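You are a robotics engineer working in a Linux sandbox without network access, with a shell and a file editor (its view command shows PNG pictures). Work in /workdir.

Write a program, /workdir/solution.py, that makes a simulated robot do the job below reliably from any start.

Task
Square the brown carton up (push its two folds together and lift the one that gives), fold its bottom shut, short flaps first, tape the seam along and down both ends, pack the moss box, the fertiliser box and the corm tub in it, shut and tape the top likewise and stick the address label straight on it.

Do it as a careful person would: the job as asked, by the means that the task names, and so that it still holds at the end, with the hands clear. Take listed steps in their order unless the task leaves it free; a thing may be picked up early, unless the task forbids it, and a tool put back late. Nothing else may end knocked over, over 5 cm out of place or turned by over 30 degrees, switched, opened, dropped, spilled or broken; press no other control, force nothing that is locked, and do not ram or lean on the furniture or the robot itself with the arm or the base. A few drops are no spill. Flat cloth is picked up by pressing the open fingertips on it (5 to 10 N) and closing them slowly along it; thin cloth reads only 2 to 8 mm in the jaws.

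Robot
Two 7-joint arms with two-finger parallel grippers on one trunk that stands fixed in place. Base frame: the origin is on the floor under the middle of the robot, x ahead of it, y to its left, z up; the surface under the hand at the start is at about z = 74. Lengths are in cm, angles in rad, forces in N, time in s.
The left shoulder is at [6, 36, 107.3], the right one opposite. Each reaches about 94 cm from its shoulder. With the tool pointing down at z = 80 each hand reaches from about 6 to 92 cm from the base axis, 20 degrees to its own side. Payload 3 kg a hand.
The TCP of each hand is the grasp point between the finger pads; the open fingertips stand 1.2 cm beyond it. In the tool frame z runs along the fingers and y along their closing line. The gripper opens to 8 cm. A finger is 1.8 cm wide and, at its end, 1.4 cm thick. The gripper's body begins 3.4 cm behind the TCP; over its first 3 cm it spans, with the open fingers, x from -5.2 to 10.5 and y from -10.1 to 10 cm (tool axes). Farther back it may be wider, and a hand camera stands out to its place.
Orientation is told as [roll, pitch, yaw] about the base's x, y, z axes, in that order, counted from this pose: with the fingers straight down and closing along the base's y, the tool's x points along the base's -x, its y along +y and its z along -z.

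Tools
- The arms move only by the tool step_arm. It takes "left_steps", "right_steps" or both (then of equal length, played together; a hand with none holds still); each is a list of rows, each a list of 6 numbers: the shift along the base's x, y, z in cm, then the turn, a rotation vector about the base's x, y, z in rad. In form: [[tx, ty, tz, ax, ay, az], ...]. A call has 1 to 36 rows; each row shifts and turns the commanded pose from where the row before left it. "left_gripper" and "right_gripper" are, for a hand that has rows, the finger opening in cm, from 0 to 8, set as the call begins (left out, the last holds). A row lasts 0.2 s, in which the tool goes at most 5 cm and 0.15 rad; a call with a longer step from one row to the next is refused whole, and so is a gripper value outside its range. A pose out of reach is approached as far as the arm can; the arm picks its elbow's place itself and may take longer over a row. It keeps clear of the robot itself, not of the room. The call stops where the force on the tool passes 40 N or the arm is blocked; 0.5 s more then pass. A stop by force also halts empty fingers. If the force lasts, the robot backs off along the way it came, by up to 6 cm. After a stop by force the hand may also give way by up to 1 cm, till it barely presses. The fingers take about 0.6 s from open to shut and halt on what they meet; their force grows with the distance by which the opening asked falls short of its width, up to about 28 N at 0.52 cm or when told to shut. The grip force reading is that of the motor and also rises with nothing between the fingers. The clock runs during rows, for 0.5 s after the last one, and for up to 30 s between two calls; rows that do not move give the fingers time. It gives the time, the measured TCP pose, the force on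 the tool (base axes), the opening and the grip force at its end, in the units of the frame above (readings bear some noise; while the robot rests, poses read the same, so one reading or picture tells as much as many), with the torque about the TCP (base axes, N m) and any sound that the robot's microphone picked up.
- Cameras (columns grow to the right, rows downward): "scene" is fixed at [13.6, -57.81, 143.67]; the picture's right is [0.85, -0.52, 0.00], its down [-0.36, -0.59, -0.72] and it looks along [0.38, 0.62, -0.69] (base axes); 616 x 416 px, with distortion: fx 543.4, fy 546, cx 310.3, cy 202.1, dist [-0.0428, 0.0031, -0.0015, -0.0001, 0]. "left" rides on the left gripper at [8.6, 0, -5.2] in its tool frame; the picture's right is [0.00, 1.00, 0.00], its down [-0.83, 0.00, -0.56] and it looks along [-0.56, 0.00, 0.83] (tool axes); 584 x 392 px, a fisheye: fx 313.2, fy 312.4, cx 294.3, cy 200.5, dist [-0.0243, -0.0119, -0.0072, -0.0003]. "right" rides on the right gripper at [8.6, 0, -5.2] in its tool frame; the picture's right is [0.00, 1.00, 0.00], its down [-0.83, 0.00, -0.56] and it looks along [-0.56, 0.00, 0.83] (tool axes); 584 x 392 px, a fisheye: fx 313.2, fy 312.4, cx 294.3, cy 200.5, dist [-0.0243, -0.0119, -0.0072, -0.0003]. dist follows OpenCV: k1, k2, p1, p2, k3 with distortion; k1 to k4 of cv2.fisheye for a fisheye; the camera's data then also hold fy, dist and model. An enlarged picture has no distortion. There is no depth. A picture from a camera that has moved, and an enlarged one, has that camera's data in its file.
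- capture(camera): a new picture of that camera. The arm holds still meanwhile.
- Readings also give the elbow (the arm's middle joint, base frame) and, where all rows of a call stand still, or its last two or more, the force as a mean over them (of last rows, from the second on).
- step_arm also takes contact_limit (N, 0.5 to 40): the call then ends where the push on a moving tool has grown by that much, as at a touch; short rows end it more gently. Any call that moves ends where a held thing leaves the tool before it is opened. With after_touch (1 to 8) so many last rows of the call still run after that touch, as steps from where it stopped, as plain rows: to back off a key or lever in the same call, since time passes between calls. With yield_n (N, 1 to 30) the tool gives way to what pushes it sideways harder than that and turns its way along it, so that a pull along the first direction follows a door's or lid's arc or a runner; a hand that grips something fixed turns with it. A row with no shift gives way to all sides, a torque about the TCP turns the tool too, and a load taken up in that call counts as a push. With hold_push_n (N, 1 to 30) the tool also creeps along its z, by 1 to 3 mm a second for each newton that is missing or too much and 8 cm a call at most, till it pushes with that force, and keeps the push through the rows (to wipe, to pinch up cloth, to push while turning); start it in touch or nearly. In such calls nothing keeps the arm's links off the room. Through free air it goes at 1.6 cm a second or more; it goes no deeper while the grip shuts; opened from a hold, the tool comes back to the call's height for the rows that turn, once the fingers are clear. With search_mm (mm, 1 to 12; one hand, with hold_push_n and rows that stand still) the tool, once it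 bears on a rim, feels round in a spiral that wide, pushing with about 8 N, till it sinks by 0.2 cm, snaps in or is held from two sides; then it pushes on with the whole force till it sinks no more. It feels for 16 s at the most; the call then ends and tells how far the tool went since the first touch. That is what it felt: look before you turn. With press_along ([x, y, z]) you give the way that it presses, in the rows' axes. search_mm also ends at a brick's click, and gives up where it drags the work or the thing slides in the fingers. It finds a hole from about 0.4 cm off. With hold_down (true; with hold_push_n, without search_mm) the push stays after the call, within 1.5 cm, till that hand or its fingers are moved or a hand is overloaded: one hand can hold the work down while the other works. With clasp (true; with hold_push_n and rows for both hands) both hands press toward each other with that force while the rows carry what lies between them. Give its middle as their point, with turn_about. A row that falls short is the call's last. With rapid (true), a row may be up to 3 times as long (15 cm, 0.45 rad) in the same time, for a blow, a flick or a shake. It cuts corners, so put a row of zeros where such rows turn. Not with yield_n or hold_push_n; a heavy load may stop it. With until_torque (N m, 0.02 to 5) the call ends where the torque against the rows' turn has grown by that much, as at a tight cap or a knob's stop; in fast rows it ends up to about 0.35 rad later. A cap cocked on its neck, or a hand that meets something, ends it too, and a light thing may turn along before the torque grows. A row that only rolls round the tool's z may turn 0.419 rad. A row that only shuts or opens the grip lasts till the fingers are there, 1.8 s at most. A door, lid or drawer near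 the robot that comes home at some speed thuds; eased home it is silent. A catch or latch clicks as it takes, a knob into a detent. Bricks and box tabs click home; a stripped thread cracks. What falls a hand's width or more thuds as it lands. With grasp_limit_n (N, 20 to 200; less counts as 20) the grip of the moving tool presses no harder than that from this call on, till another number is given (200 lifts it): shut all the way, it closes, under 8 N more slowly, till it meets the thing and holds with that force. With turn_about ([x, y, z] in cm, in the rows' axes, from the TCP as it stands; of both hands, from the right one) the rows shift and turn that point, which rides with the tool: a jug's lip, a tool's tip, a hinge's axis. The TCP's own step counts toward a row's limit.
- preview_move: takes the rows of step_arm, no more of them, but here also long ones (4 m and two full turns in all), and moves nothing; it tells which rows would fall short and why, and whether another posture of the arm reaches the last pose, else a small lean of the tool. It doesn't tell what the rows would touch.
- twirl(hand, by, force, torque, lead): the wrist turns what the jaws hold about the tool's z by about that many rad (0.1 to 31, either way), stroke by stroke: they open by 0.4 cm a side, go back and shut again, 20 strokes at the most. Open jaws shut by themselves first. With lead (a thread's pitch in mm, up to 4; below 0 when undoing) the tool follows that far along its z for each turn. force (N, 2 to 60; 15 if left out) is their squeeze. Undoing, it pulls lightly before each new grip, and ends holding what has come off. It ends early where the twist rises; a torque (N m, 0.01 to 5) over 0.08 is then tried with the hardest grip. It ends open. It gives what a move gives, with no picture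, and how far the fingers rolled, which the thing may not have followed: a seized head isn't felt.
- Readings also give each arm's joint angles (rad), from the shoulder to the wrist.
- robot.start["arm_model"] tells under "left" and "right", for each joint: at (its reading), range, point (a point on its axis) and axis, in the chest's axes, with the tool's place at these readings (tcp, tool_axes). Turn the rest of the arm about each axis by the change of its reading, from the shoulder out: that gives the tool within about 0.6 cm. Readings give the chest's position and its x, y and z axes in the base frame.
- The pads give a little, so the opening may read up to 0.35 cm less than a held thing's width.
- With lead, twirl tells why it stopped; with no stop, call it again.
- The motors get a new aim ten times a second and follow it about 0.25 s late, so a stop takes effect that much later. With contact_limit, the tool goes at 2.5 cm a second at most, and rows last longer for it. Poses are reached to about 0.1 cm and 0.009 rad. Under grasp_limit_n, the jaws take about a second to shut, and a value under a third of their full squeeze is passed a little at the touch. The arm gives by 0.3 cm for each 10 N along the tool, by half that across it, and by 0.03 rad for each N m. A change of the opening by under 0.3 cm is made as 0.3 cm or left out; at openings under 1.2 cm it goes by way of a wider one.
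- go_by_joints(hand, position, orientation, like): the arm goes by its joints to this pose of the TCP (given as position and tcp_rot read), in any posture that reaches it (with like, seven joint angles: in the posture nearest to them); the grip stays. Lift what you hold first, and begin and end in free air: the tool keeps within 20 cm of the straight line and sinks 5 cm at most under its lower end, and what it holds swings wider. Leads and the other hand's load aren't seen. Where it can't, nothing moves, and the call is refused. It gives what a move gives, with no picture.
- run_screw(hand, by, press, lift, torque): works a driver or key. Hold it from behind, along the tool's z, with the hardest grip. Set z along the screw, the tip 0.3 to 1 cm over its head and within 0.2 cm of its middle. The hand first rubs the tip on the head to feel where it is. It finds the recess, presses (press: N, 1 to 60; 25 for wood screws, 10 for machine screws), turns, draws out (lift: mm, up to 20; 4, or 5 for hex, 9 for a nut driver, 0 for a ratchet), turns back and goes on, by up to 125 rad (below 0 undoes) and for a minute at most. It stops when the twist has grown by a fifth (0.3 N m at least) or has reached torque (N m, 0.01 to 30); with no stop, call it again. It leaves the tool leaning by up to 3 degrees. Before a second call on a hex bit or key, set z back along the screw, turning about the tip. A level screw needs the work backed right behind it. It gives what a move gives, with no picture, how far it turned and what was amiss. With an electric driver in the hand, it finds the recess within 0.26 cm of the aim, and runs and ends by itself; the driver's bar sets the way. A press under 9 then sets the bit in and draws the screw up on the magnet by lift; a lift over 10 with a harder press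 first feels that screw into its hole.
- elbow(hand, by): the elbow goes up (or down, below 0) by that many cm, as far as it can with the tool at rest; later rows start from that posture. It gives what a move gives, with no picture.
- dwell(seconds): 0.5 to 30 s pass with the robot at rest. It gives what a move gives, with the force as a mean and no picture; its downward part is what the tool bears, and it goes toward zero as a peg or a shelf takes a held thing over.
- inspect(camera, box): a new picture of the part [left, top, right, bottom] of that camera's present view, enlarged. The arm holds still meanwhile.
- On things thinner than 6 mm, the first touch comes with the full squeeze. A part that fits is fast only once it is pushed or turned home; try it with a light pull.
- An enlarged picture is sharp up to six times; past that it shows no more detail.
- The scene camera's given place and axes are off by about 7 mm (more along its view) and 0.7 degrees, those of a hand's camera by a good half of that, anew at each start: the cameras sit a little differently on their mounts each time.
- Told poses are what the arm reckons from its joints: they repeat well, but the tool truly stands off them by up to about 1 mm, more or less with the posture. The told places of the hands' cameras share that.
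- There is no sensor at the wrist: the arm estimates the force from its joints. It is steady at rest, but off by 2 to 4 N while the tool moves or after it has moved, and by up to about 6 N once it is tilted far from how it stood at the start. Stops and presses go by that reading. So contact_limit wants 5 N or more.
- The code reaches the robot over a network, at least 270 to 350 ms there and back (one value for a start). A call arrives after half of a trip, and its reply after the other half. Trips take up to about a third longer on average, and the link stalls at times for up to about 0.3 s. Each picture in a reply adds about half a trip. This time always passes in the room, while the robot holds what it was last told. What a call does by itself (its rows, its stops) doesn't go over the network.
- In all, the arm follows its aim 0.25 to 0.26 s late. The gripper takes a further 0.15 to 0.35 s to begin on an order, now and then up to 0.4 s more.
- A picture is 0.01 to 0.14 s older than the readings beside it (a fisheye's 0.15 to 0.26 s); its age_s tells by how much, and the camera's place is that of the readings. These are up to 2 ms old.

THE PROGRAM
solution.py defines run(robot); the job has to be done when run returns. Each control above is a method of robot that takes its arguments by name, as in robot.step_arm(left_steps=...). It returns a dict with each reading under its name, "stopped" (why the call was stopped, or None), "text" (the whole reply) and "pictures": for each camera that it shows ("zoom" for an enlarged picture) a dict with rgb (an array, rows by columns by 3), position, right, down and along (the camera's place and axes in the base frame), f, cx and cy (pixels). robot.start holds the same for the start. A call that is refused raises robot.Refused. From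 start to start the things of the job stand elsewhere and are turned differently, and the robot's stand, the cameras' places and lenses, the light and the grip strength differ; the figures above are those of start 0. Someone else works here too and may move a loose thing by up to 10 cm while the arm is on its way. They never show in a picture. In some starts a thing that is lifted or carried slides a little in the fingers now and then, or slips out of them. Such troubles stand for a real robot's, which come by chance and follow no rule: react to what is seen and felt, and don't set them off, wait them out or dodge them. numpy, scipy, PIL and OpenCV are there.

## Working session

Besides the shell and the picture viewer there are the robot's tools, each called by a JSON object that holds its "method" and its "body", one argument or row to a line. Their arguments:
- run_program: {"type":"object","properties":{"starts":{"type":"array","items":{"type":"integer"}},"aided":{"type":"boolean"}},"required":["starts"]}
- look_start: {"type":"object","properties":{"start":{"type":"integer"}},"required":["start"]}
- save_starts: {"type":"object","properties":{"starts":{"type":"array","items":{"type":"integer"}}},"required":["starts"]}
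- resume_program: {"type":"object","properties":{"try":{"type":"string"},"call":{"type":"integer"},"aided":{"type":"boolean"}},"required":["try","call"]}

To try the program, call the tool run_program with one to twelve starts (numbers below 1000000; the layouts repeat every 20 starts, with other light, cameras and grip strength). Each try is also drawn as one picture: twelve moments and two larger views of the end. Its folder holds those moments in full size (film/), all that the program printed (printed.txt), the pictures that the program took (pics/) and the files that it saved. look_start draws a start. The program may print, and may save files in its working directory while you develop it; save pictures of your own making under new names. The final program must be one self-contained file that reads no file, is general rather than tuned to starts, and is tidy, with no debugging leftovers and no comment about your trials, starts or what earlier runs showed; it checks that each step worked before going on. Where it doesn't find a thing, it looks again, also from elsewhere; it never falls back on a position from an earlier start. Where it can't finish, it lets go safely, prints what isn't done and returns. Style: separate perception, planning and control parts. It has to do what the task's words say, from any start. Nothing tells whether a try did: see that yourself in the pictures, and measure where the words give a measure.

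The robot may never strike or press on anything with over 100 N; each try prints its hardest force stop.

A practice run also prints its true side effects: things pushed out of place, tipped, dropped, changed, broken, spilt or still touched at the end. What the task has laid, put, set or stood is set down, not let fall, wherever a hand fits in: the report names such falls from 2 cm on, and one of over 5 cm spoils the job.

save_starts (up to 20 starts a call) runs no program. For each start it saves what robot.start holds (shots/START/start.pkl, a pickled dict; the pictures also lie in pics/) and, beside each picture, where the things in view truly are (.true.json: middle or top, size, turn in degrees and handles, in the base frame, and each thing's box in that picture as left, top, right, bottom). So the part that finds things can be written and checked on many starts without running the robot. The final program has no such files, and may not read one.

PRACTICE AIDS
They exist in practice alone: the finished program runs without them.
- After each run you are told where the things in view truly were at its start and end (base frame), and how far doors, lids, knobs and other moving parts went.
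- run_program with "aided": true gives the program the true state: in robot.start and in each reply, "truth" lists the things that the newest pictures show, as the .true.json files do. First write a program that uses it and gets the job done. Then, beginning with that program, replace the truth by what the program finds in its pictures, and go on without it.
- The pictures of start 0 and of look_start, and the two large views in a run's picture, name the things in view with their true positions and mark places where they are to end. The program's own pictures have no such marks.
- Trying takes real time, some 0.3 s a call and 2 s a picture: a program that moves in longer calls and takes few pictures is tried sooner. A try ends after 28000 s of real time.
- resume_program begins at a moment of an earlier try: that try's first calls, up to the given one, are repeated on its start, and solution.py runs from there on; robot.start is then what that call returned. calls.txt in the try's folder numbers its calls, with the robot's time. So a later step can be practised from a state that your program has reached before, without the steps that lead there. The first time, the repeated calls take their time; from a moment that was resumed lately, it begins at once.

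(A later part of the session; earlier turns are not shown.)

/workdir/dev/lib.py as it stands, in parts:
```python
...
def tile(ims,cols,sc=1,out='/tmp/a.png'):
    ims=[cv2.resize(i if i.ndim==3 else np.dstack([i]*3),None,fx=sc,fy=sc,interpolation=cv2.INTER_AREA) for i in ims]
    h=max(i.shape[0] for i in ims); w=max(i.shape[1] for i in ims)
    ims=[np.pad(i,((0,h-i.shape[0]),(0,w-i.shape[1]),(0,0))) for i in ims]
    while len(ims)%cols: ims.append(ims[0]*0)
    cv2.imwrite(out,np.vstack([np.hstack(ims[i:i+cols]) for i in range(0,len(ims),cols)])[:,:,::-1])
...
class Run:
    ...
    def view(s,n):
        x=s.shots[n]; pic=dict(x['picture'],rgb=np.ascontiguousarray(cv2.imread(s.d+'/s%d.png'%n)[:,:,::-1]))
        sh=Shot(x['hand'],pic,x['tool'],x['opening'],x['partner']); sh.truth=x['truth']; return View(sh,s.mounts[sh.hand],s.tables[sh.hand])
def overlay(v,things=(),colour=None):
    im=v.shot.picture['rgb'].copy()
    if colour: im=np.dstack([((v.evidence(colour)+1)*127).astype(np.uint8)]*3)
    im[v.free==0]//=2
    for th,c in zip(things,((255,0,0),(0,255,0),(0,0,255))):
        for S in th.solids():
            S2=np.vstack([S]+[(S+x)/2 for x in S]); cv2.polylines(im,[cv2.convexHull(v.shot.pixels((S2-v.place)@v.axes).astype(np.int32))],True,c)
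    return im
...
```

```bash
cd /workdir; sed -n '/STEP 10/,$p' runs/075_start1/log.txt | grep -v capt | cut -c1-150 | head -16; echo; sed -n '/STEP 11/,$p' runs/075_start5/log.txt | grep -v capt | cut -c1-190 | head -42
```

```text
STEP 10 pack the moss box call 297 t=709
  #298 go_b travel:28 L(57.4 0.6 86.7) F(-1 1 -0) o5.02 q(0.3 0.5 0.3 2.0 0.1 0.5 0.5)
  FIT Article moss None v1 ERR 0.12 -0.15 0.5 | z76.0 tilt0
  #300 go_b look_for_article:85 L(47.4 2.3 103.3) F(0 -0 -0) o5.02 q(0.4 0.1 0.3 2.1 0.0 1.1 0.3)
  FIT Article moss (43.1 19.9 118.8) v1 ERR 25.48 2.28 -63.2 | z76.0 tilt0
  #302 go_b travel:28 L(43.1 19.9 92.4) F(-1 -1 -2) o5.02 q(0.2 -0.2 0.2 2.7 0.1 0.6 -0.7)
  FIT Article moss None v1 ERR 25.48 2.28 -63.2 | z76.0 tilt0
  #304 go_b look_for_article:85 L(33.0 23.6 103.3) F(0 -0 -2) o5.02 q(0.2 -0.7 0.2 2.8 0.2 1.2 -0.1)
  FIT Article moss (34.9 36.1 13.1) v1 ERR -13.40 41.51 11.1 | z76.0 tilt0
  #306 go_b travel:28 L(35.6 26.7 95.9) F(-1 -1 1) o5.02 q(-0.4 -0.7 0.7 2.9 0.6 1.0 -0.3)
  #307 go_b travel:28 L(36.1 30.9 91.6) F(-0 -2 1) o5.02 q(-0.6 -0.7 1.0 2.9 0.8 0.9 -0.4)
  #308 go_b travel:28 L(34.9 36.0 87.4) F(1 -1 -0) o5.02 q(-0.9 -0.7 1.2 3.0 1.1 0.8 -0.5)
  FIT Article moss None v1 ERR -13.40 41.51 11.1 | z76.0 tilt0
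  #310 go_b look_for_article:85 L(37.0 29.6 90.8) F(-1 -0 -2) o5.02 q(-0.7 -0.7 1.0 2.9 1.0 0.9 -0.5)
  #311 go_b look_for_article:85 L(37.6 24.6 93.8) F(-0 0 -0) o5.02 q(-0.4 -0.5 0.7 2.9 0.9 0.9 -0.5)
  #312 go_b look_for_article:85 L(37.0 19.3 96.8) F(-2 -1 0) o5.02 q(0.1 -0.4 0.2 2.8 0.8 1.0 -0.6)

STEP 11 pack the fertiliser box call 312 t=736
  #313 go_b travel:28 L(48.6 15.9 95.0) F(-1 0 3) o5.73 q(0.3 -0.0 0.1 2.5 0.1 0.7 0.5)
  #314 go_b travel:28 L(36.7 20.4 85.9) F(-2 0 1) o5.73 q(0.2 -0.1 0.3 2.9 0.1 0.4 1.2)
  FIT Article fert (36.8 20.3 44.4) v1 ERR 0.13 0.03 0.4 | z75.5 tilt0
  #316 step take:111 L(36.9 20.3 80.0) F(2 1 3) o6.43
  #317 step take:112 L(36.8 20.3 76.9) F(0 -0 1) o6.43
  #318 step take:114 L(36.8 20.4 77.0) F(0 -0 1) o3.90
  #319 step take:119 L(36.9 20.4 78.9) F(-1 2 0) o3.90
  #320 step take:120 L(36.8 20.3 85.9) F(-0 2 1) o3.90
  #321 go_b travel:28 L(51.0 3.8 101.7) F(3 2 2) o2.50 q(0.1 -0.0 0.5 2.3 -0.2 0.7 0.4) STOP stopped (left hand): the held thing left the tool; the commanded pose  thud
PRINT Trouble while trying to pack the fertiliser box: a move was stopped: stopped (left hand): the held thing left the tool; the commanded pose is now the measured one.
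  #322 step get_clear:583 L(50.3 3.9 105.0) F(-0 -0 -1) o0.00
  #323 go_b views_round:52 L(50.8 4.1 105.4) F(1 1 1) o0.00 q(0.2 0.0 0.5 2.1 -0.1 1.1 -1.0)
  MOVED fertiliser box (36.7 20.2 75.5) -> (51.0 15.3 75.5)
  #325 go_b views_round:52 L(40.0 -0.5 105.4) F(-1 2 4) o0.00 q(0.4 -0.1 0.4 2.2 0.1 1.1 0.1)
  #327 go_b park:36 L(38.0 25.4 112.0) F(-0 1 3) o0.00 q(0.1 -0.7 0.1 2.6 0.1 1.3 0.2)
  #328 go_b views_round:52 R(50.1 -19.3 105.4) F(-1 1 1) o4.99 q(0.2 -0.2 0.1 2.3 -0.0 1.0 -1.3)
  #330 go_b views_round:52 R(39.6 -14.0 105.5) F(1 1 -1) o4.99 q(0.3 -0.4 0.3 2.5 0.1 1.1 -0.1)
  #332 go_b park:36 R(56.4 -57.3 107.8) F(-2 2 0) o4.99 q(1.2 0.0 -1.6 2.0 0.0 1.1 -0.4)
  FIT Carton  (49.3 -7.4 -92.1 0.0 1.5 4.1 -55.9 -55.5) v4 ERR -0.08 0.16 0.2 | z78.7 w87 T1,0,-59,-57 B90,90,90,90
  #333 go_b travel:28 L(49.2 -10.4 100.1) F(-2 -1 3) o0.00 q(0.5 0.3 0.3 1.8 -0.1 1.0 -0.7)
  SHARE yellow 0.00
  #335 go_b travel:28 L(51.6 -9.9 95.3) F(-2 -1 2) o0.00 q(1.1 0.6 -0.5 1.6 0.5 1.3 0.7)
  #336 go_b travel:28 L(50.5 -4.1 90.2) F(-2 -1 3) o0.00 q(1.5 0.8 -1.0 1.8 0.8 1.3 1.2)
  #337 go_b travel:28 L(49.4 -4.3 100.1) F(1 -0 2) o0.00 q(2.0 1.0 -1.6 1.9 1.0 1.4 1.7)
  SHARE yellow 0.00
  #339 go_b look_for_article:85 L(48.7 -5.0 94.3) F(-2 -0 2) o0.00 q(1.7 0.7 -1.1 1.9 0.8 1.3 1.3)
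  #340 go_b look_for_article:85 L(47.2 -9.9 99.6) F(-1 0 1) o0.00 q(1.4 0.4 -0.7 1.8 0.6 1.2 1.0)
  #341 go_b look_for_article:85 L(40.1 7.6 103.2) F(0 0 1) o0.00 q(0.3 -0.2 0.3 2.4 0.1 1.1 0.2)
  FIT Article fert (51.2 15.4 16.2) v1 ERR 0.24 0.03 -0.8 | z75.5 tilt180
STEP 11 pack the fertiliser box call 342 t=795
  #343 go_b travel:28 L(50.6 17.4 85.6) F(-1 1 2) o0.00 q(0.2 0.2 0.2 2.5 0.4 0.3 0.3)
  FIT Article fert (51.2 15.4 16.9) v1 ERR 0.20 0.02 -0.1 | z75.5 tilt180
  #345 step take:111 L(51.0 16.2 79.9) F(0 -1 2) o6.37
  #346 step take:112 L(51.0 15.8 77.7) F(-2 -0 2) o6.37 STOP stopped in row 6 (left hand): the force on the tool changed by as much
PRINT Trouble while trying to pack the fertiliser box: the fingers landed on the fertiliser box.
  #347 step get_clear:583 L(50.9 16.2 81.1) F(1 -2 1) o6.37
  #348 step get_clear:583 L(50.7 16.8 90.2) F(-1 -0 2) o6.37
  #349 step get_clear:583 L(50.7 16.8 100.2) F(-0 1 2) o6.37
  #350 go_b views_round:52 L(50.8 4.0 105.4) F(-2 2 2) o6.37 q(0.4 0.0 0.3 2.1 -0.1 1.1 -1.0)
  #352 go_b views_round:52 L(40.0 -0.6 105.4) F(1 2 2) o6.37 q(0.4 -0.1 0.4 2.2 0.1 1.1 0.1)
  #354 go_b park:36 L(38.0 25.4 112.0) F(0 2 3) o6.37 q(0.1 -0.7 0.1 2.6 0.1 1.3 0.2)
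```

```bash
cd /workdir; cat > /tmp/t5.py <<'EOF'
exec(open('/workdir/dev/lib.py').read())
R=Run('075_start1'); ims=[]
for n in(299,301):
    v=R.view(n); ims+=[overlay(v),overlay(v,colour='green')]
R=Run('075_start5'); ims+=[overlay(R.view(342)),overlay(R.view(344))]
tile(ims,2,.8)
EOF
python3 /tmp/t5.py; sed -n '/^def table_tints/,$p;/^COLOURS/,/^}/p' src/20_cameras.py; grep -n "def tints" -A12 src/20_cameras.py
```

```text
COLOURS = {
    "table": lambda w, r, light: [between(w, -0.075, 0.125, 0.03), between(r, -0.07, 0.06, 0.03), (light + 1) / 0.1],
    "card": lambda w, r, light: [(w - 0.095) / 0.045, between(r, -0.22, 0.1, 0.05)],
    "paper": lambda w, r, light: [(-0.075 - w) / 0.03, between(r, -0.12, 0.12, 0.03), (light + 0.4) / 0.1],
    "bright": lambda w, r, light: [(0.1 - w) / 0.05, between(r, -0.12, 0.12, 0.03), (light + 0.25) / 0.3],
    "dark": lambda w, r, light: [(-0.1 - w) / 0.06, between(r, -0.2, 0.12, 0.05), (-0.45 - light) / 0.2],
    "green": lambda w, r, light: [(-0.24 - r) / 0.2, between(w, -0.45, 0.33, 0.1)],
    "yellow": lambda w, r, light: [(w - 0.38) / 0.3, (-0.17 - r) / 0.12, (w + 0.8 * r - 0.1) / 0.1],
    "purple": lambda w, r, light: [(-0.25 - w) / 0.2, (r - 0.3) / 0.25],
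}
def table_tints(shots):
    """The commonest tint in the middle of the bench, as this camera shows it."""
    samples = []
    for shot in shots:
        place, axes = shot.camera(np.zeros(6))
        bench = np.stack(np.meshgrid(np.arange(35.0, 75), np.arange(-60.0, 25), TABLE), -1).reshape(-1, 3)
        u, v = shot.pixels((bench - place) @ axes).round().astype(int).T
        free = shot.unhidden()
        inside = (u >= 0) & (u < free.shape[1]) & (v >= 0) & (v < free.shape[0])
        u, v = u[inside], v[inside]
        samples.append(tints(shot.picture["rgb"])[v, u][free[v, u]])
    samples = np.vstack(samples)
    counts, edges = np.histogram(samples[:, 0], bins=150, range=(-0.5, 1.0))
    peak = edges[np.convolve(counts, np.ones(17), "same").argmax()]
    return np.median(samples[np.abs(samples[:, 0] - peak) < 0.09], axis=0)


class View:
    """A shot with its camera truly placed and its colours taken relative to the table."""

    def __init__(self, shot, mount, table):
        self.shot = shot
        self.place, self.axes = shot.camera(mount)
        self.tints = tints(shot.picture["rgb"]) - table.astype(np.float32)
        self.free = shot.unhidden().astype(np.float32)
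        plain = (np.abs(self.tints[..., :2] - [0.02, 0]) < [0.08, 0.05]).all(axis=2) & (self.free > 0)
        if plain.mean() > 0.03:
            self.tints[..., 2] -= np.median(self.tints[..., 2][plain])

    def sample(self, image, points):
        """The image's values where a grid of points appears; 0 outside the picture."""
        pixels = self.shot.pixels((points - self.place) @ self.axes).astype(np.float32)
        return cv2.remap(image, pixels[..., 0], pixels[..., 1], cv2.INTER_LINEAR)

    def evidence(self, colour):
        tests = COLOURS[colour](*np.moveaxis(self.tints, -1, 0))
        return np.clip(np.minimum.reduce(tests), -1, 1).astype(np.float32) * self.free

    def hide(self, boxes):
        """Leaves out the pixels in which these boxes are seen."""
        for box in boxes:
            corners = box.corners()
            rays = (np.vstack([corners, *[(corners + corner) / 2 for corner in corners]]) - self.place) @ self.axes
            if rays[:, 2].min() > 0:
                cv2.fillConvexPoly(self.free, cv2.convexHull(self.shot.pixels(rays).astype(np.int32)), 0)


def colour_map(views, colour, points):
    """Mean evidence for a colour at a grid of points, over the views that show them."""
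    total = sum(view.sample(view.evidence(colour), points) for view in views)
    return total / (sum(view.sample(view.free, points) for view in views) + 0.2)


def level_grid(xs, ys, z):
    return np.stack(np.broadcast_arrays(xs[:, None], ys[None, :], z), -1)


102:def tints(rgb):
103-    """Warmth (grey to orange), redness (green to pink) and log brightness of each pixel."""
104-    r, g, b = np.moveaxis(np.log(cv2.GaussianBlur(rgb.astype(np.float32), (0, 0), 0.7) + 6), -1, 0)
105-    return np.dstack([0.55 * (r - g) - 0.835 * (b - g), 0.835 * (r - g) + 0.55 * (b - g), (r + g + b) / 3])
106-
107-
108-def between(value, low, high, soft):
109-    return np.minimum(value - low, high - value) / soft
110-
111-
112-# How surely a pixel shows each material (1 yes, -1 no), from its tints relative to the table's.
113-COLOURS = {
114-    "table": lambda w, r, light: [between(w, -0.075, 0.125, 0.03), between(r, -0.07, 0.06, 0.03), (light + 1) / 0.1],
```

View /tmp/a.png

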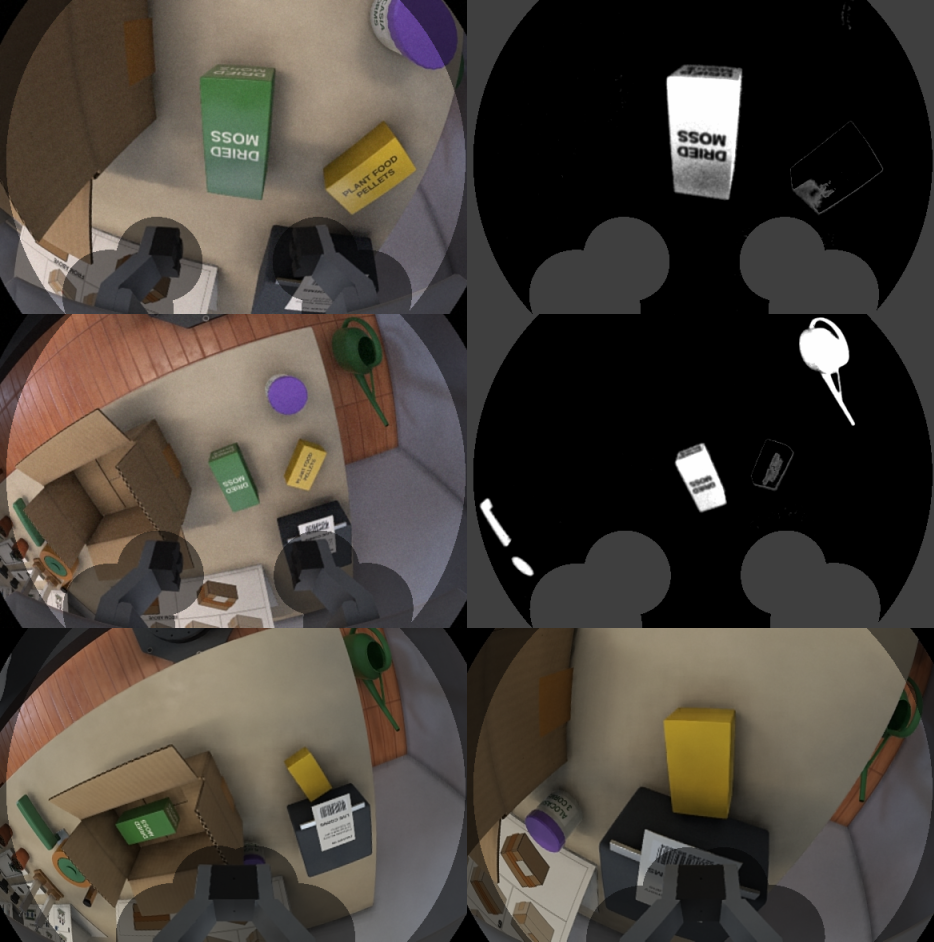

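```bash
cd /workdir && wc src/* && cat src/22_things.py
```

```text
   149    505   4014 src/10_geometry.py
   181   1118   9063 src/20_cameras.py
   461   2476  19681 src/22_things.py
   246   1591  12538 src/30_arms.py
   237   1652  11227 src/32_strokes.py
   274   1646  13945 src/34_layout.py
   172    790   7973 src/40_hands.py
   645   3075  32690 src/44_job.py
  2365  12853 111131 total
# ======================================================================================
# Perception: the things
# ======================================================================================

class Window:
    """An undistorted close-up of one view round a point, in which outlines are tried against a colour."""

    def __init__(self, view, colour, centre, reach, cell):
        self.place, self.cell = view.place, cell
        self.axes = axes_zy(centre - view.place, view.axes[:, 1])
        self.focal = np.linalg.norm(centre - view.place) / cell
        self.half = int(reach / cell)
        offsets = np.arange(-self.half, self.half + 1) / self.focal
        points = self.place + level_grid(offsets, offsets, 1.0).transpose(1, 0, 2) @ self.axes.T
        self.evidence = view.sample(view.evidence(colour), points)
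        self.free = view.sample(view.free, points)

    def draw(self, solids):
        mask = np.zeros(self.evidence.shape, np.uint8)
        for corners in solids:
            rays = (corners - self.place) @ self.axes
            pixels = rays[:, :2] / np.maximum(rays[:, 2:], 1.0) * self.focal + self.half
            cv2.fillConvexPoly(mask, cv2.convexHull((pixels * 16).astype(np.int32)), 1, shift=4)
        return mask

    def score(self, solids):
        mask = self.draw(solids)
        return cv2.mean(self.evidence, mask)[0] * cv2.countNonZero(mask) * self.cell ** 2

    def tally(self, solids):
        """Seen and rightly coloured area inside the outline, and the same for a band round it."""
        mask = self.draw(solids)
        band = cv2.dilate(mask, np.ones((3, 3), np.uint8), iterations=int(1.0 / self.cell)) > mask
        return vec(*[(layer * region).sum() for region in (mask, band) for layer in (self.free, self.evidence > 0)],
                   mask.sum())


def climb(score, start, steps, rounds):
    """Pattern search for the highest score; the steps are halved so many times."""
    def explore(point, value, size):
        for change in np.diag(size)[size > 0]:
            for trial in (point + change, point - change):
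                result = score(trial)
                if result > value:
                    point, value = trial, result
                    break
        return point, value

    best, top = np.array(start, float), score(np.array(start, float))
    for size in [np.array(steps, float) / 2 ** k for k in range(rounds)]:
        point, value = explore(best, top, size)
        while value > top + 1e-3:
            best, top, leap = point, value, 2 * point - best
            point, value = explore(leap, score(leap), size)
            if value <= top + 1e-3:
                point, value = explore(best, top, size)
    return best, top


def fit_outline(views, colour, guesses, reach, cover=0.7, whole=0.4):
    """The thing, adjusted from the best guess so that its outline matches the colour; None if none does."""
    def windows(thing, cell):
        centre = np.vstack(thing.solids()).mean(axis=0)
        return [Window(view, colour, centre, reach, cell) for view in views]

    def refine(guess, start, frames, scale, rounds):
        def score(values):
            solids = guess.moved(values).solids()
            return sum(frame.score(solids) for frame in frames) - guess.oddness(values)
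        return (*climb(score, start, scale * guess.steps(), rounds), guess)

    if not views:
        return None
    rough = [refine(guess, guess.values(), windows(guess, reach / 60), 1.0, 2) for guess in guesses]
    values, _, guess = max(rough, key=lambda result: result[1])
    frames = windows(guess.moved(values), reach / 220)
    thing = guess.moved(refine(guess, values, frames, 0.5, 5)[0])
    seen, right, band, spilt, area = sum(frame.tally(thing.solids()) for frame in frames)
    return thing if seen > whole * area and right > cover * seen and spilt < 0.3 * band else None


def colour_spots(views, colour, z, size, near=None, within=40.0, count=2):
    """Middles (x, y) of the strongest patches of a colour at that height."""
    near = vec(55.0, -10.0) if near is None else near[:2]
    offsets = np.arange(-within - size, within + size, 0.5)
    xs, ys = near[0] + offsets, near[1] + offsets
    strength = cv2.GaussianBlur(colour_map(views, colour, level_grid(xs, ys, z)), (0, 0), size / 1.5)
    strength[np.maximum.outer(np.abs(offsets), np.abs(offsets)) > within] = -9
    spots = []
    for _ in range(count):
        i, j = np.unravel_index(strength.argmax(), strength.shape)
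        if strength[i, j] > -0.5:
            spots.append((xs[i], ys[j]))
        strength[np.hypot.outer(xs - xs[i], ys - ys[j]) < 1.5 * size] = -9
    return spots


def disc(centre, radius, axes=np.eye(3)):
    angles = np.arange(24) * math.pi / 12
    return centre + radius * np.c_[np.cos(angles), np.sin(angles)] @ axes[:, :2].T


@dataclass
class Thing:
    """Something that rests on the table at (x, y) with its first axis heading along yaw."""
    x: float
    y: float
    yaw: float

    @property
    def along(self):
        return heading(self.yaw)

    @property
    def side(self):
        return heading(self.yaw + 90)

    def at(self, along, side, z):
        return vec(self.x, self.y, z) + along * self.along + side * self.side

    def values(self):
        return vec(self.x, self.y, self.yaw)

    def steps(self):
        return vec(1.0, 1.0, 6.0)

    def moved(self, values):
        return replace(self, x=values[0], y=values[1], yaw=values[2])

    def oddness(self, values):
        """How much a fit to these values is marked down, in square cm of outline."""
        return 0.0

    def near(self, thing, distance, angle):
        return math.hypot(self.x - thing.x, self.y - thing.y) < distance and abs(wrap(self.yaw - thing.yaw)) < angle

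    def solids(self):
        """Convex sets of points whose outline has the thing's colour."""
        return [box.corners() for box in self.boxes()]

    def boxes(self):
        raise NotImplementedError


class FlatCarton(Thing):
    """The collapsed carton; its first axis runs from the left fold to the right one."""
    LENGTH, WIDTH = 33.2, 22.1

    def boxes(self):
        return [upright_box(self.x, self.y, self.yaw, self.LENGTH, self.WIDTH, 0.9)]


OPEN, CREASED, SHUT = (0, 0, 0, 0), (90, 90, 48, 48), (90, 90, 90, 90)


@dataclass
class Carton(Thing):
    """The opened carton, its first axis along the long walls.

    It lies on a long wall, stands on its flaps or stands on its shut end. For each end (the upper
    or near one first) it has the angles of the left, right, near and far flap: 0 is open, 90 shut.
    """
    stance: str = "lying"
    flaps: tuple = (OPEN, OPEN)
    skew: float = 0.0
    LONG, SHORT, HIGH, FLAP = 10.35, 6.85, 4.55, 6.5
    MIDDLE = {"lying": 80.85, "on flaps": 85.1, "upright": 78.7}

    @property
    def middle(self):
        return self.at(0, 0, self.MIDDLE[self.stance])

    def with_flaps(self, *angles):
        """The same with the first end's flaps at these angles."""
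        return replace(self, flaps=(angles, self.flaps[1]))

    def values(self):
        return vec(self.x, self.y, self.yaw, self.skew, *self.flaps[0])

    def steps(self):
        return vec(1.0, 1.0, 5.0, 4.0 * (self.stance != "upright"), *[12.0 * (a < 85) for a in self.flaps[0]])

    def moved(self, values):
        return replace(super().moved(values), skew=values[3]).with_flaps(*values[4:])

    def oddness(self, values):
        return 0.015 * float(((values[4:] - self.flaps[0]) ** 2).sum())

    def _panels(self):
        """The body's corners, then each open flap's, as (along, across, towards the first end)."""
        panels = [CORNERS * [self.LONG, self.SHORT, self.HIGH]]
        for end, angles in zip((1, -1), self.flaps):
            for (axis, sign), angle in zip(((0, -1), (0, 1), (1, -1), (1, 1)), angles):
                if angle < 85:
                    out, width = (self.LONG, self.SHORT - 0.5) if axis == 0 else (self.SHORT, self.LONG - 0.3)
                    hinge = self.HIGH - 0.35 * (axis == 0)
                    panel = np.array([[sign * (out - r * sin(angle)), w, end * (hinge + r * cos(angle))]
                                      for r in (0, self.FLAP) for w in (-width, width)])
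                    panels.append(panel[:, [axis, 1 - axis, 2]])
        return panels

    def solids(self):
        second, third = (Z, -self.side) if self.stance == "lying" else (self.side, Z)
        axes = np.array([self.along, cos(self.skew) * second + sin(self.skew) * self.along, third])
        return [self.middle + panel @ axes for panel in self._panels()]

    def boxes(self):
        frame, boxes = yawed(self.yaw), []
        for corners in self.solids():
            local = corners @ frame
            low, high = local.min(axis=0), local.max(axis=0)
            boxes.append(Box(frame @ (low + high) / 2, frame, (high - low) / 2))
        return boxes


class Gun(Thing):
    """The tape gun lying on its side, its first axis from the handle to the nose."""
    HUB = (3.72, 0.92)

    def solids(self):
        handle = upright_box(*self.at(-8.7, -1.72, 0)[:2], self.yaw, 12.4, 2.1, 2.9, floor=75.45)
        return [handle.corners(), disc(self.at(*self.HUB, 79.4), 3.65)]

    def boxes(self):
        parts = [(-8.7, -1.7, 12.8, 2.2, 4.5), (*self.HUB, 10.8, 4.6, 5.6), (*self.HUB, 4.6, 10.8, 5.6),
                 (*self.HUB, 8.4, 8.4, 5.8), (11.5, -4.0, 8.2, 4.4, 5.5)]
        return [upright_box(*self.at(u, v, 0)[:2], self.yaw, *size) for u, v, *size in parts]


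class Feeder(Thing):
    """The label feeder, its first axis from the peel bar to the back."""

    def solids(self):
        return [self.boxes()[0].corners()]

    def boxes(self):
        label = self.label()
        return [upright_box(self.x, self.y, self.yaw, 11.8, 12.0, 7.5),
                upright_box(label.x, label.y, self.yaw, Label.LENGTH, Label.WIDTH, 7.5)]

    def label(self):
        """Where it offers its label."""
        return Label(*self.at(-3.95, 0, 0)[:2], self.yaw)


@dataclass
class Label(Thing):
    """The flat label, its first axis along its length."""
    z: float = 81.5
    LENGTH, WIDTH = 8.6, 5.6

    def boxes(self):
        return [upright_box(self.x, self.y, self.yaw, self.LENGTH, self.WIDTH, 0.0, floor=self.z)]


@dataclass
class Article(Thing):
    """One of the goods; size is its length, width and height as it rests on the given floor."""
    name: str = ""
    size: tuple = ()
    floor: float = TABLE

    @property
    def top(self):
        return self.floor + self.size[2]

    @property
    def round(self):
        return self.name == "corm tub" and self.size[2] > self.size[0]

    def steps(self):
        return vec(0.6, 0.6, 0.0 if self.round else 10.0)

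    def boxes(self):
        return [upright_box(self.x, self.y, self.yaw, *self.size, floor=self.floor)]

    def solids(self):
        if self.name != "corm tub":
            return super().solids()
        if self.round:
            return [np.vstack([disc(self.at(0, 0, self.top - d), 2.55) for d in (0, 1.1)])]
        axes = np.column_stack([self.side, Z])
        return [np.vstack([disc(self.at(2.6 - d, 0, self.floor + 2.55), 2.55, axes) for d in (0, 1.1)])]


# Colour and the ways of resting (the usual one first) of the goods, in the order of packing.
GOODS = {
    "moss box": ("green", [(9.5, 4.5, 4.0), (9.5, 4.0, 4.5), (4.5, 4.0, 9.5)]),
    "fertiliser box": ("yellow", [(7.0, 4.0, 3.0), (7.0, 3.0, 4.0), (4.0, 3.0, 7.0)]),
    "corm tub": ("purple", [(5.1, 5.1, 5.15), (5.15, 5.1, 5.1)]),
}


def best_views(views, point, count=3):
    """The views that show the point most centrally and from nearest by."""
    def badness(view):
        ray = (point - view.place) @ view.axes
        around = point + 4 * level_grid(vec(-1, 0, 1), vec(-1, 0, 1), 0.0)
        return np.linalg.norm(ray) ** 2 / max(ray[2], 1.0) + 60 * (1 - view.sample(view.free, around).mean())
    return sorted(views, key=badness)[:count]


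def find_thing(views, colour, z, size, guesses_at, reach, cover=0.7, **where):
    """Tries the guesses at each patch of the colour in turn."""
    for x, y in colour_spots(views, colour, z, size, **where):
        found = fit_outline(best_views(views, vec(x, y, z)), colour, guesses_at(x, y), reach, cover)
        if found:
            return found
    return None


def find_flat_carton(views):
    flat = find_thing(views, "card", TABLE + 0.7, 16, lambda x, y: [
        FlatCarton(x, y, yaw) for yaw in range(-150, 0, 45)], 28, within=25.0)
    return flat and replace(flat, yaw=wrap(flat.yaw + 80, 180) - 80)


def find_gun(views, near=None):
    """The roll with its green hub marks the gun; the handle then gives its heading."""
    where = dict(near=vec(58, -45), within=25.0) if near is None else dict(near=near.at(*Gun.HUB, 0), within=16.0)
    for x, y in colour_spots(views, "green", 79.4, 6, count=4, **where):
        if colour_map(views, "card", disc(vec(x, y, 79.2), 4.7)[None]).mean() > -0.2:
            guesses = [Gun(*Gun(x, y, yaw).at(*-vec(*Gun.HUB), 0)[:2], yaw) for yaw in range(-180, 180, 15)]
            found = fit_outline(best_views(views, vec(x - 5, y, 78)), "green", guesses, 20)
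            if found:
                return replace(found, yaw=wrap(found.yaw))
    return None


def find_feeder(views):
    feeder = find_thing(views, "dark", TABLE + 5, 10, lambda x, y: [Feeder(x, y, yaw) for yaw in (-15, 15)], 14,
                        cover=0.55, near=vec(65, 12), within=20.0, count=3)
    return feeder and replace(feeder, yaw=wrap(feeder.yaw, 90))


def find_article(views, name, floor=TABLE, any_way=False, **where):
    colour, sizes = GOODS[name]

    def guesses(x, y):
        ways = [Article(x, y, 0.0, name, size, floor) for size in (sizes if any_way else sizes[:1])]
        return [replace(way, yaw=yaw) for way in ways
                for yaw in ([0] if way.round else range(0, 360 if name == "corm tub" else 180, 45))]
    return find_thing(views, colour, floor + sizes[0][2] - 0.7, 4, guesses, 9, count=4, **where)


def find_carton(views, guesses):
    """The carton in one of the guessed states, where it is guessed or else at a patch of card nearby."""
    found = fit_outline(views, "card", guesses, 27)
    for x, y in [] if found or not views else colour_spots(views, "card", TABLE + 6, 12, guesses[0].values(), 16.0, 1):
        found = fit_outline(views, "card", [replace(guess, x=x, y=y, yaw=guess.yaw + turn)
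                                            for guess in guesses for turn in (-25, 0, 25)], 27)
    return found


def find_label(views, guess):
    return fit_outline(views, "bright", [guess], 8, cover=0.55)


def coloured_share(views, colour, points):
    """The share of a grid of points at which the views show the colour."""
    return float((colour_map(views, colour, points) > 0).mean())


def patch(centre, first, second):
    """A grid of points that reaches from the centre by the two vectors, either way."""
    steps = np.linspace(-1, 1, 21)
    return centre + steps[:, None, None] * first + steps[None, :, None] * second


def warmth(view, points, normal):
    """The median warmth of a patch of a face; nan if the view does not show it."""
    seen = view.sample(view.free, points) > 0.9
    if unit(view.place - points[0, 0]) @ normal < 0.15 or seen.mean() < 0.5:
        return np.nan
    return np.median(view.sample(view.tints, points)[..., 0][seen])


def untaped_parts(carton, views):
    """Where the shut upper end lacks its tape, which is more orange than the card beside it unless it glares."""
    top, width = carton.middle + 4.8 * Z, 0.8 * carton.side
    spots = [("the seam", top + along * carton.along, carton.along, Z) for along in (-8, -4, 0, 4, 8)]
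    spots += [("the %s end" % hand, top - Carton.LONG * inward - 2.5 * Z, 0.4 * Z, -inward)
              for hand, inward in zip(HANDS, inwards(carton))]
    bare = set()
    for name, centre, length, normal in spots:
        tape, card = [vec(*[warmth(view, patch(centre + side * carton.side, length, width), normal) for view in views])
                      for side in (0, 4.8)]
        if (tape < card + 0.08).any() and not (tape > card + 0.08).any():
            bare.add(name)
    return sorted(bare)


@dataclass
class Bench:
    """The table's outline and what stands round the work place."""
    outline: np.ndarray
    surroundings: list

    def inside(self, points):
        """How far points (..., 2 or 3) lie within the table's edge."""
        edges = np.roll(self.outline, -1, axis=0) - self.outline
        inward = np.c_[-edges[:, 1], edges[:, 0]] / np.linalg.norm(edges, axis=1)[:, None]
        return (points[..., :2] @ inward.T - (self.outline * inward).sum(axis=1)).min(axis=-1)


def find_bench(views, gun, feeder):
    """Maps the bare table, the foot of the leaflet behind the work place and the things right of the gun."""
    xs, ys = np.arange(15.0, 100, 0.5), np.arange(-85.0, 50, 0.5)
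    grid = level_grid(xs, ys, TABLE)
    votes = sum((view.sample(view.evidence("table"), grid) > 0).astype(int) for view in views)
    bare = (votes >= 2) | (colour_map(views, "table", grid) > -0.2) & (votes > 0)
    bare = cv2.morphologyEx(bare.astype(np.uint8), cv2.MORPH_OPEN, np.ones((5, 5), np.uint8))
    _, labels, stats, _ = cv2.connectedComponentsWithStats(bare)
    large = np.flatnonzero(stats[1:, cv2.CC_STAT_AREA] > 0.05 * stats[1:, cv2.CC_STAT_AREA].max()) + 1
    outline = cv2.convexHull(grid[np.isin(labels, large)][:, :2].astype(np.float32))[:, 0].astype(float)

    paper = cv2.blur(colour_map(views, "paper", grid), (3, 3)) > 0
    paper[xs < gun.x + 8] = False
    columns = np.flatnonzero((ys > gun.y + 15) & (ys < feeder.y - 12) & paper.any(axis=0))
    if len(columns) < 20:
        return None
    foot_x, foot_y = xs[paper[:, columns].argmax(axis=0)] - 0.5, ys[columns]
    foot = max((Thing(x, foot_y.mean(), yaw) for yaw in np.arange(-20.0, 21) for x in np.unique(foot_x)),
               key=lambda line: (np.abs((np.c_[foot_x - line.x, foot_y - line.y] @ line.along[:2])) < 0.7).sum())
    lean = yawed(foot.yaw) @ rotation(Y, 36)
    leaflet = Box(foot.at(0, 0, TABLE) + lean @ vec(15, 0, 16.5), lean, vec(15, 90, 16.5))

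    gun_side = min(box.corners()[:, 1].min() for box in gun.boxes())
    strip = (np.abs(grid[..., 0] - gun.x + 6) < 12) & (grid[..., 1] < min(gun_side - 1, gun.y - 11))
    taken = np.sort(grid[strip & (votes == 0) & (Bench(outline, []).inside(grid) > 2)][:, 1])
    edge = max(taken[-10] if len(taken) > 10 else -99, gun.y - 15)
    return Bench(outline, [leaflet, upright_box(gun.x, edge - 30, 0, 120, 60, 19)])


@dataclass
class World:
    """What is known to be on the bench; what is held or packed is left out."""
    bench: Bench
    gun: Gun
    feeder: Feeder
    carton: Thing
    goods: dict

    def fixed_boxes(self):
        return self.bench.surroundings + self.feeder.boxes()

    def boxes(self, without=None):
        things = [self.gun, self.carton, *self.goods.values()]
        return self.fixed_boxes() + [box for thing in things if thing and thing is not without for box in thing.boxes()]


def find_world(views):
    """Everything that the job needs."""
    gun, feeder = find_gun(views), find_feeder(views)
    goods = {name: find_article(views, name, near=vec(45, 10), within=25.0) for name in GOODS}
    found = {"tape gun": gun, "label feeder": feeder, "carton": find_flat_carton(views), **goods,
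             "bench": gun and feeder and find_bench(views, gun, feeder)}
    for name, thing in found.items():
        if thing is None:
            raise Trouble("the %s was not found" % name)
    return World(found["bench"], gun, feeder, found["carton"], goods)
```

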